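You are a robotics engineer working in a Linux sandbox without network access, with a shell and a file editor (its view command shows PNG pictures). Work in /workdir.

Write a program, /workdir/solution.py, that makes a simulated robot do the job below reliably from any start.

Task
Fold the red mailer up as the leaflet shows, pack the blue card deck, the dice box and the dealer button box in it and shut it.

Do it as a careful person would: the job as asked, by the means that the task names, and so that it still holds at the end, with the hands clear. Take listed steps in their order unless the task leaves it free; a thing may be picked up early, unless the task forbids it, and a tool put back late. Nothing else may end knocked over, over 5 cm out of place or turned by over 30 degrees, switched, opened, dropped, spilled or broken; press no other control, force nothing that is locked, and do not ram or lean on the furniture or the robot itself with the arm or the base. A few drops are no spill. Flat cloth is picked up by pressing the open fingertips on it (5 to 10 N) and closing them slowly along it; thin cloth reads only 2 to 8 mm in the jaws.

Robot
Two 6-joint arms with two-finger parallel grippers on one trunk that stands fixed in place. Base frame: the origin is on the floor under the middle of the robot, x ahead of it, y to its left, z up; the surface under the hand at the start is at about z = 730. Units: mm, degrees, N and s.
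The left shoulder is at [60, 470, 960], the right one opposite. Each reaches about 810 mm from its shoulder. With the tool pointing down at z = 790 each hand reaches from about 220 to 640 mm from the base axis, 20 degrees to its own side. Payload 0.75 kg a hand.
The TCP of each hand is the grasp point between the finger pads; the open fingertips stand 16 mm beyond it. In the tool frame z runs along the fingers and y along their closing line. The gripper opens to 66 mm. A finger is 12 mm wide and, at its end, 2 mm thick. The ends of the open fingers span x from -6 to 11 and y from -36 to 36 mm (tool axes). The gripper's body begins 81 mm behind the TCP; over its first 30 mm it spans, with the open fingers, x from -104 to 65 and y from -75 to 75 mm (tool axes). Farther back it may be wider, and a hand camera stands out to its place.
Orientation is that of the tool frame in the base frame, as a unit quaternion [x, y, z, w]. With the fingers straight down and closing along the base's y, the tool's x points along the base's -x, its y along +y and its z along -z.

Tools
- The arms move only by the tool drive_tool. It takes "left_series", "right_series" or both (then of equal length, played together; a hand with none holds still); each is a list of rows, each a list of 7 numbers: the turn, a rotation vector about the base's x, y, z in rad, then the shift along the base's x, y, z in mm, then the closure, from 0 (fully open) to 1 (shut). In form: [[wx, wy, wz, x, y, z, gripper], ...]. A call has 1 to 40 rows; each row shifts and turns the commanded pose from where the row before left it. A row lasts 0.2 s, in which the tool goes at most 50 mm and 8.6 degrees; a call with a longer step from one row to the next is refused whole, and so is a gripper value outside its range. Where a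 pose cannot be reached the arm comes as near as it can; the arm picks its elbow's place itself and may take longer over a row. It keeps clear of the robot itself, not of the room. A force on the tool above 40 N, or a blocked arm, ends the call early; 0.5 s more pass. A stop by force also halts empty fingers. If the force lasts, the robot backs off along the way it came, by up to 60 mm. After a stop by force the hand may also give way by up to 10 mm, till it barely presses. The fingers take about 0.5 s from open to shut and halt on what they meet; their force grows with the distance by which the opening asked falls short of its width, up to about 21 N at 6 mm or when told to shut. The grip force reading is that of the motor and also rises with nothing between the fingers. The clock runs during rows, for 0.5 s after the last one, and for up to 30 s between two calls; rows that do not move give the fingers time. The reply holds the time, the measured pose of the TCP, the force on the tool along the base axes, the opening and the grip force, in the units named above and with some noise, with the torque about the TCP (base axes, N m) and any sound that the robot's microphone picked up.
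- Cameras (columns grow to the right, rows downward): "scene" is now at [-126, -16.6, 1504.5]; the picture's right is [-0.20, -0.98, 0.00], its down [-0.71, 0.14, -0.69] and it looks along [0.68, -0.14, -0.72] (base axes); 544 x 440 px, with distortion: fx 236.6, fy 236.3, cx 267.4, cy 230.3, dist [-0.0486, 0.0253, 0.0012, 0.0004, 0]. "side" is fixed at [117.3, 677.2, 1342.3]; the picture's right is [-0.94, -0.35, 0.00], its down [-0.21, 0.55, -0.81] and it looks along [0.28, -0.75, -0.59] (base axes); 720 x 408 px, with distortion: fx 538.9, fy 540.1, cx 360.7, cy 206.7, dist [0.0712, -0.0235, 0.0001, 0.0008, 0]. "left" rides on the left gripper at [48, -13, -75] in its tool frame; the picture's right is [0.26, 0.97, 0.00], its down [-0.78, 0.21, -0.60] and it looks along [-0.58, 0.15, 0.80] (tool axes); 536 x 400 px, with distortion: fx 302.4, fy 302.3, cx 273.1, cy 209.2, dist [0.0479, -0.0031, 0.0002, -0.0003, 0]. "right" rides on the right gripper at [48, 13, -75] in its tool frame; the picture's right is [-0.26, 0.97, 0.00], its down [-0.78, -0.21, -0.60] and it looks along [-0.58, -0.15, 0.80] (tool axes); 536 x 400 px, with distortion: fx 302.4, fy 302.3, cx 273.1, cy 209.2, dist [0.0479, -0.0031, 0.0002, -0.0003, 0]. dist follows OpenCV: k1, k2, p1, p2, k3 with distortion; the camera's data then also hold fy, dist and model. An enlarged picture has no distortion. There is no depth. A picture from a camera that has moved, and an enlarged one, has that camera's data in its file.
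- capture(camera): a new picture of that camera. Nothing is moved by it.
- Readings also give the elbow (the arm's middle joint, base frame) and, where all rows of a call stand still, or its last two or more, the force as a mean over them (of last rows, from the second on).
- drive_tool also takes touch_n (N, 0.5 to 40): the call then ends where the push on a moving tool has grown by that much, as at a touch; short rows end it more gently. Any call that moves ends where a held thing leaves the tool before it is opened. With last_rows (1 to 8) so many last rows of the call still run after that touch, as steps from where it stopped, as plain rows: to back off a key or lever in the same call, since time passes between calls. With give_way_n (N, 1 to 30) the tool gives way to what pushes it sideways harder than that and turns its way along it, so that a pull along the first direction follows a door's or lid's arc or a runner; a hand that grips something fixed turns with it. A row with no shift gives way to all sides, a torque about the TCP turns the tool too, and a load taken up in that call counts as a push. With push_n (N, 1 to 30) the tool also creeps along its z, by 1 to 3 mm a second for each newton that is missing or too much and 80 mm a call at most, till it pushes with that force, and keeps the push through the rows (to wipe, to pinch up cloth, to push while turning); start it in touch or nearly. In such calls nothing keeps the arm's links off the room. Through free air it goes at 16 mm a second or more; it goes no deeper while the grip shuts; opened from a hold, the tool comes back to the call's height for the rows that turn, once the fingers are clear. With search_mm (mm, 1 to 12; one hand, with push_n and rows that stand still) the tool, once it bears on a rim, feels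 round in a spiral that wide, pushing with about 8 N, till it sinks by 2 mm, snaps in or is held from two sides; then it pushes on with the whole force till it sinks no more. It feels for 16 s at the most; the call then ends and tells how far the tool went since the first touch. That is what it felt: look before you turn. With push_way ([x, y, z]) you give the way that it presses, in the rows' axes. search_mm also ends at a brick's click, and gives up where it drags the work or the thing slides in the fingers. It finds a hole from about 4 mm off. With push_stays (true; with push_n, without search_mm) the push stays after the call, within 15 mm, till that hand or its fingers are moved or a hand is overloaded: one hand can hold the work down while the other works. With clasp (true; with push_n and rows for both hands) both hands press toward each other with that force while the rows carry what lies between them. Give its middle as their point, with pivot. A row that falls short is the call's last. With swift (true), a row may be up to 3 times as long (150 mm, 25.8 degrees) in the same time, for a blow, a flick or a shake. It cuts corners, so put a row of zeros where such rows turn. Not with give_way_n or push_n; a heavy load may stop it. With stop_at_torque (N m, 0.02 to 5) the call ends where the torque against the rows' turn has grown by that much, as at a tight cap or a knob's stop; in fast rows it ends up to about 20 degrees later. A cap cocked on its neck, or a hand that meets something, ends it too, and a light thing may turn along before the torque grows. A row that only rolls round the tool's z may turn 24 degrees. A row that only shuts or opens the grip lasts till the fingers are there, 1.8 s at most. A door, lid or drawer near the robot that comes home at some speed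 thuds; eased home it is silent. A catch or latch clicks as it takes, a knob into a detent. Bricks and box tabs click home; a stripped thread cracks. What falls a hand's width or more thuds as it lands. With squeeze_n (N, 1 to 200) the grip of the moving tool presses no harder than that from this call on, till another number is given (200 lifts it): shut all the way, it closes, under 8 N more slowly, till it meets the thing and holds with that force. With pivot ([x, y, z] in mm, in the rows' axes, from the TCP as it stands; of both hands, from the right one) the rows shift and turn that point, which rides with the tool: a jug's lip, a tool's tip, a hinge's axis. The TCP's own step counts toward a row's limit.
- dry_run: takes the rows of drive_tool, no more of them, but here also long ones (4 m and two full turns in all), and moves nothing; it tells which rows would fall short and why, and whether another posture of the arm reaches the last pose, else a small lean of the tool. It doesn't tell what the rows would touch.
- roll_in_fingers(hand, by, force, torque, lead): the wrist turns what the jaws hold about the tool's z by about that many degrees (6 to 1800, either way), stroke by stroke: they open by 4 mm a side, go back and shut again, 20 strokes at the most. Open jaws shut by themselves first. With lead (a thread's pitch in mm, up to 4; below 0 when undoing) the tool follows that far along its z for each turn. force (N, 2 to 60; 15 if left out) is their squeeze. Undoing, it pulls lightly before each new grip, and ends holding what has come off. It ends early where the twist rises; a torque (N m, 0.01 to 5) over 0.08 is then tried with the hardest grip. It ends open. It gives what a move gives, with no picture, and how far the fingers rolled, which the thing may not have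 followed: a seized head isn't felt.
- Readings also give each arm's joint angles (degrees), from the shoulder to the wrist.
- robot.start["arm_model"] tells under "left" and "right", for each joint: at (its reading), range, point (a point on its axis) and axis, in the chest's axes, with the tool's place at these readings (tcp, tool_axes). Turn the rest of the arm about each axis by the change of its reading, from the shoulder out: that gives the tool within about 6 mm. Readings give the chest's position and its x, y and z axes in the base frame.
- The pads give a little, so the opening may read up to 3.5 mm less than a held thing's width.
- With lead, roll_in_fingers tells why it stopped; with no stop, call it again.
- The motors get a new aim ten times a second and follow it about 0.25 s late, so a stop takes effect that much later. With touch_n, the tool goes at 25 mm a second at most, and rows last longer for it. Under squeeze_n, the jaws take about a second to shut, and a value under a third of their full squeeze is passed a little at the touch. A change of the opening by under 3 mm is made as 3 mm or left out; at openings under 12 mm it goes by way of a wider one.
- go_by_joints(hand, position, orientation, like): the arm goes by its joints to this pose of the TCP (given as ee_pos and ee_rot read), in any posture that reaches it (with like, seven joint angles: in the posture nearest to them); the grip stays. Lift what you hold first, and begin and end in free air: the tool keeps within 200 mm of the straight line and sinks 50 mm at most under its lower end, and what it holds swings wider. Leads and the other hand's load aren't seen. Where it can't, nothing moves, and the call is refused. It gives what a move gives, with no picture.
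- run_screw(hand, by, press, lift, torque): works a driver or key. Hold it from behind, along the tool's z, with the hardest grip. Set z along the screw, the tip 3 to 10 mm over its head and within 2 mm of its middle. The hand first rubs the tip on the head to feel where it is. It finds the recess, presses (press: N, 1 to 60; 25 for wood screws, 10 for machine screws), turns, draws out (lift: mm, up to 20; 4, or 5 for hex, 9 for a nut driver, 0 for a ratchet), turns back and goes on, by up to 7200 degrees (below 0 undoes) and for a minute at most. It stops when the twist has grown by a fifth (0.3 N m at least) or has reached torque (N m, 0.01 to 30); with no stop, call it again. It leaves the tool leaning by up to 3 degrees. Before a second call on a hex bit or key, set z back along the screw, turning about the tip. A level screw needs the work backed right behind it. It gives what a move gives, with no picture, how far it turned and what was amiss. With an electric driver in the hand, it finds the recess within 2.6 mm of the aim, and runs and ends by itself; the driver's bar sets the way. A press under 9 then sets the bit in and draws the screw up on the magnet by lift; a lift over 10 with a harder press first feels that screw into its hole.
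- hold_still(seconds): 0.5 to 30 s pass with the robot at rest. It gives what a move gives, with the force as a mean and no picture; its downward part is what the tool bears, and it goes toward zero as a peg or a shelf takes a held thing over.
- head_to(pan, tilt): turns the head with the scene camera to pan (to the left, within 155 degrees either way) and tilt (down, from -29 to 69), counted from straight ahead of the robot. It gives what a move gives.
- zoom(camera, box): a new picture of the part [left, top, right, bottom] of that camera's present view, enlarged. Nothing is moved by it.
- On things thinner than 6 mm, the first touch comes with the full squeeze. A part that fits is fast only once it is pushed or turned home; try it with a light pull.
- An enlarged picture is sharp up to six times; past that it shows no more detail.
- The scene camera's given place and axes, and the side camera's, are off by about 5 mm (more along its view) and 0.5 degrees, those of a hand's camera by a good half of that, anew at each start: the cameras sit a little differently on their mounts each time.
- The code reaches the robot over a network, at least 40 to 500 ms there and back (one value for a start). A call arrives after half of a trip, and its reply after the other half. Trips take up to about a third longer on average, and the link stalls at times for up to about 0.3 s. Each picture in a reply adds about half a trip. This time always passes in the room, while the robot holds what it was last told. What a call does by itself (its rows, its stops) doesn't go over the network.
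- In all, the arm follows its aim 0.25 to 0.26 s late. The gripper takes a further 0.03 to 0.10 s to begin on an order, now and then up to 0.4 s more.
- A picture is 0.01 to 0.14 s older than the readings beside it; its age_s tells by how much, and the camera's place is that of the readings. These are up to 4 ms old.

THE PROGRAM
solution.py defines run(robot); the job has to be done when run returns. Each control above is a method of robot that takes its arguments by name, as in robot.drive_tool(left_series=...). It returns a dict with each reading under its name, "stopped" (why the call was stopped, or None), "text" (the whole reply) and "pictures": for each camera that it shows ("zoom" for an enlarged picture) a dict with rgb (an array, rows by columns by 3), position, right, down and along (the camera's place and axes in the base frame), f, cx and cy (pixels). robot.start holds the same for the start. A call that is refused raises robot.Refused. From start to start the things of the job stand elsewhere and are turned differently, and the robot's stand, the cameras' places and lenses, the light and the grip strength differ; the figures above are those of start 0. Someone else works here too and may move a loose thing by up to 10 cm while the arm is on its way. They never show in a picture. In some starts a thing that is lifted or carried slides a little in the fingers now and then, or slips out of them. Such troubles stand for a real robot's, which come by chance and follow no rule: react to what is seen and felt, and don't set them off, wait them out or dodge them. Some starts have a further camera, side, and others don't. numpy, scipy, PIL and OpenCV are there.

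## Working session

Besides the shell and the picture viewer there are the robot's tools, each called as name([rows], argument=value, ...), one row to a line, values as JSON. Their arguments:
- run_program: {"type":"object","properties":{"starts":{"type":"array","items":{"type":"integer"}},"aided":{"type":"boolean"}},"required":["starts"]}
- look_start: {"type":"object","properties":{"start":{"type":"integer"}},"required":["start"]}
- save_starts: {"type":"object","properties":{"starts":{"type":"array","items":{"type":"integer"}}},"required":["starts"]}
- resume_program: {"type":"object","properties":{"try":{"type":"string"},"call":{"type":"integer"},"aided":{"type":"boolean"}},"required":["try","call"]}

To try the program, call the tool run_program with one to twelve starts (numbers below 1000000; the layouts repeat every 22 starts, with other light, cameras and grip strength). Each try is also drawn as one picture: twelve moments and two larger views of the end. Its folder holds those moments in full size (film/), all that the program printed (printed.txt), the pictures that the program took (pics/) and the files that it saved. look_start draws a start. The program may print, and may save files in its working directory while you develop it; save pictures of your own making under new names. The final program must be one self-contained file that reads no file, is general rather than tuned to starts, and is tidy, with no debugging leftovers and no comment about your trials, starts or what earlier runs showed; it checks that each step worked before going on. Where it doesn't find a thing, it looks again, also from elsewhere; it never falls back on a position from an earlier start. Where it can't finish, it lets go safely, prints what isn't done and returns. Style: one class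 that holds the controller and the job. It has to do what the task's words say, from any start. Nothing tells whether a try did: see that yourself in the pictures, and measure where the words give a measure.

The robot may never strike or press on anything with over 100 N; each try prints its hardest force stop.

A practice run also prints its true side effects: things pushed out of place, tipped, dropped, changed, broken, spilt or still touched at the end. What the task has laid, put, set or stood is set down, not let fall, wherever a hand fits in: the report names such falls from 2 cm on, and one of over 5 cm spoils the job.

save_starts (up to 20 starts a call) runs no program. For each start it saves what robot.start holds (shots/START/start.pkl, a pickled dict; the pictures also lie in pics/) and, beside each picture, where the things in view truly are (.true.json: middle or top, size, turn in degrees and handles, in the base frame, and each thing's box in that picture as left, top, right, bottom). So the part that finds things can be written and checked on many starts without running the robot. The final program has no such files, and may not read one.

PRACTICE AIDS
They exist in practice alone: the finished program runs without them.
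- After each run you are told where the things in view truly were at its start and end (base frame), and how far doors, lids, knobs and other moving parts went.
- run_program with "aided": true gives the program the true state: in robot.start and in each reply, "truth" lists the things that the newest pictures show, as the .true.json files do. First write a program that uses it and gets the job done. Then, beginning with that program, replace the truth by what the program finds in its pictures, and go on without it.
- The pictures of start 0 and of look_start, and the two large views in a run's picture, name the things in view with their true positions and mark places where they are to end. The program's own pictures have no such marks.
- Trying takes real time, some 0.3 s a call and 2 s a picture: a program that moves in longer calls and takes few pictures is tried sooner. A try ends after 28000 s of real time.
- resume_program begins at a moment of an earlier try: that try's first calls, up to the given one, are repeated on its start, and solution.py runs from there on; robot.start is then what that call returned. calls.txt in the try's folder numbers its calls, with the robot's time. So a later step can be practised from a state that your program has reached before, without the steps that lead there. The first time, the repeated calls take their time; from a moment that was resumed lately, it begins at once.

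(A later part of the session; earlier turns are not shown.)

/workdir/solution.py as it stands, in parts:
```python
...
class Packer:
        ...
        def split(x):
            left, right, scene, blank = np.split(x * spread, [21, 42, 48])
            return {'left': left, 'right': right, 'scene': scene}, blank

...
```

View /tmp/a.png

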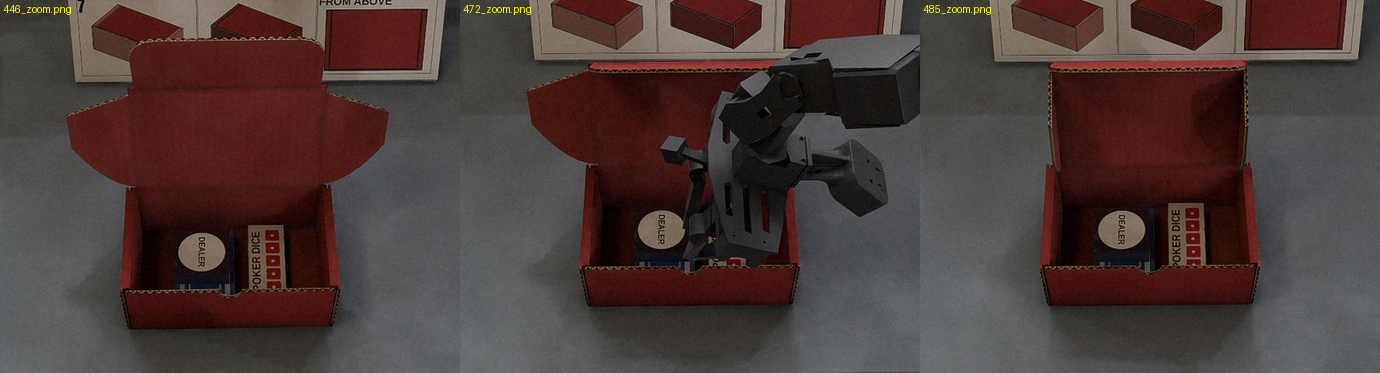

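```bash
cd /workdir && cmp solution.py runs/084_start151/solution.py && echo same && python - <<'E'
import ast,re
src=open('solution.py').read(); t=ast.parse(src)
names=[n.name for n in ast.walk(t) if isinstance(n,(ast.FunctionDef,ast.ClassDef))]
for n in t.body:
    if isinstance(n,ast.Assign):
        names+=[x.id for tg in n.targets for x in ast.walk(tg) if isinstance(x,ast.Name)]
    if isinstance(n,(ast.Import,ast.ImportFrom)): names+=[a.asname or a.name for a in n.names]
print('unused:',[n for n in set(names) if len(re.findall(r'\b'+n+r'\b',src))<2])
print('classes:',[n.name for n in t.body if isinstance(n,ast.ClassDef)])
print([l.strip()[:110] for l in src.split('\n') if '#' in l and not l.strip().startswith('# ----')])
E
```

```text
same
unused: ['__init__', 'run']
classes: ['Packer']
['# The arm: link lengths, and per joint its friction band, its sag under weight and its give under a push.', '# Poses of the left hand from which it looks at the flat blank to find its own errors: place, fingers, closing', '# How large the errors of arms and cameras may be, and the passes of a fit from afar: blur and reach in pixels', "# The card's thickness, the x that it must stay short of to spare the leaflet, and the two poses it is worked ", "# The tool's tilt, the bearing of that tilt and its roll, by the angle of the ear that it pushes.", '# The things to pack: their size, where each goes in the mailer, and how well a picture must match its top.']
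```

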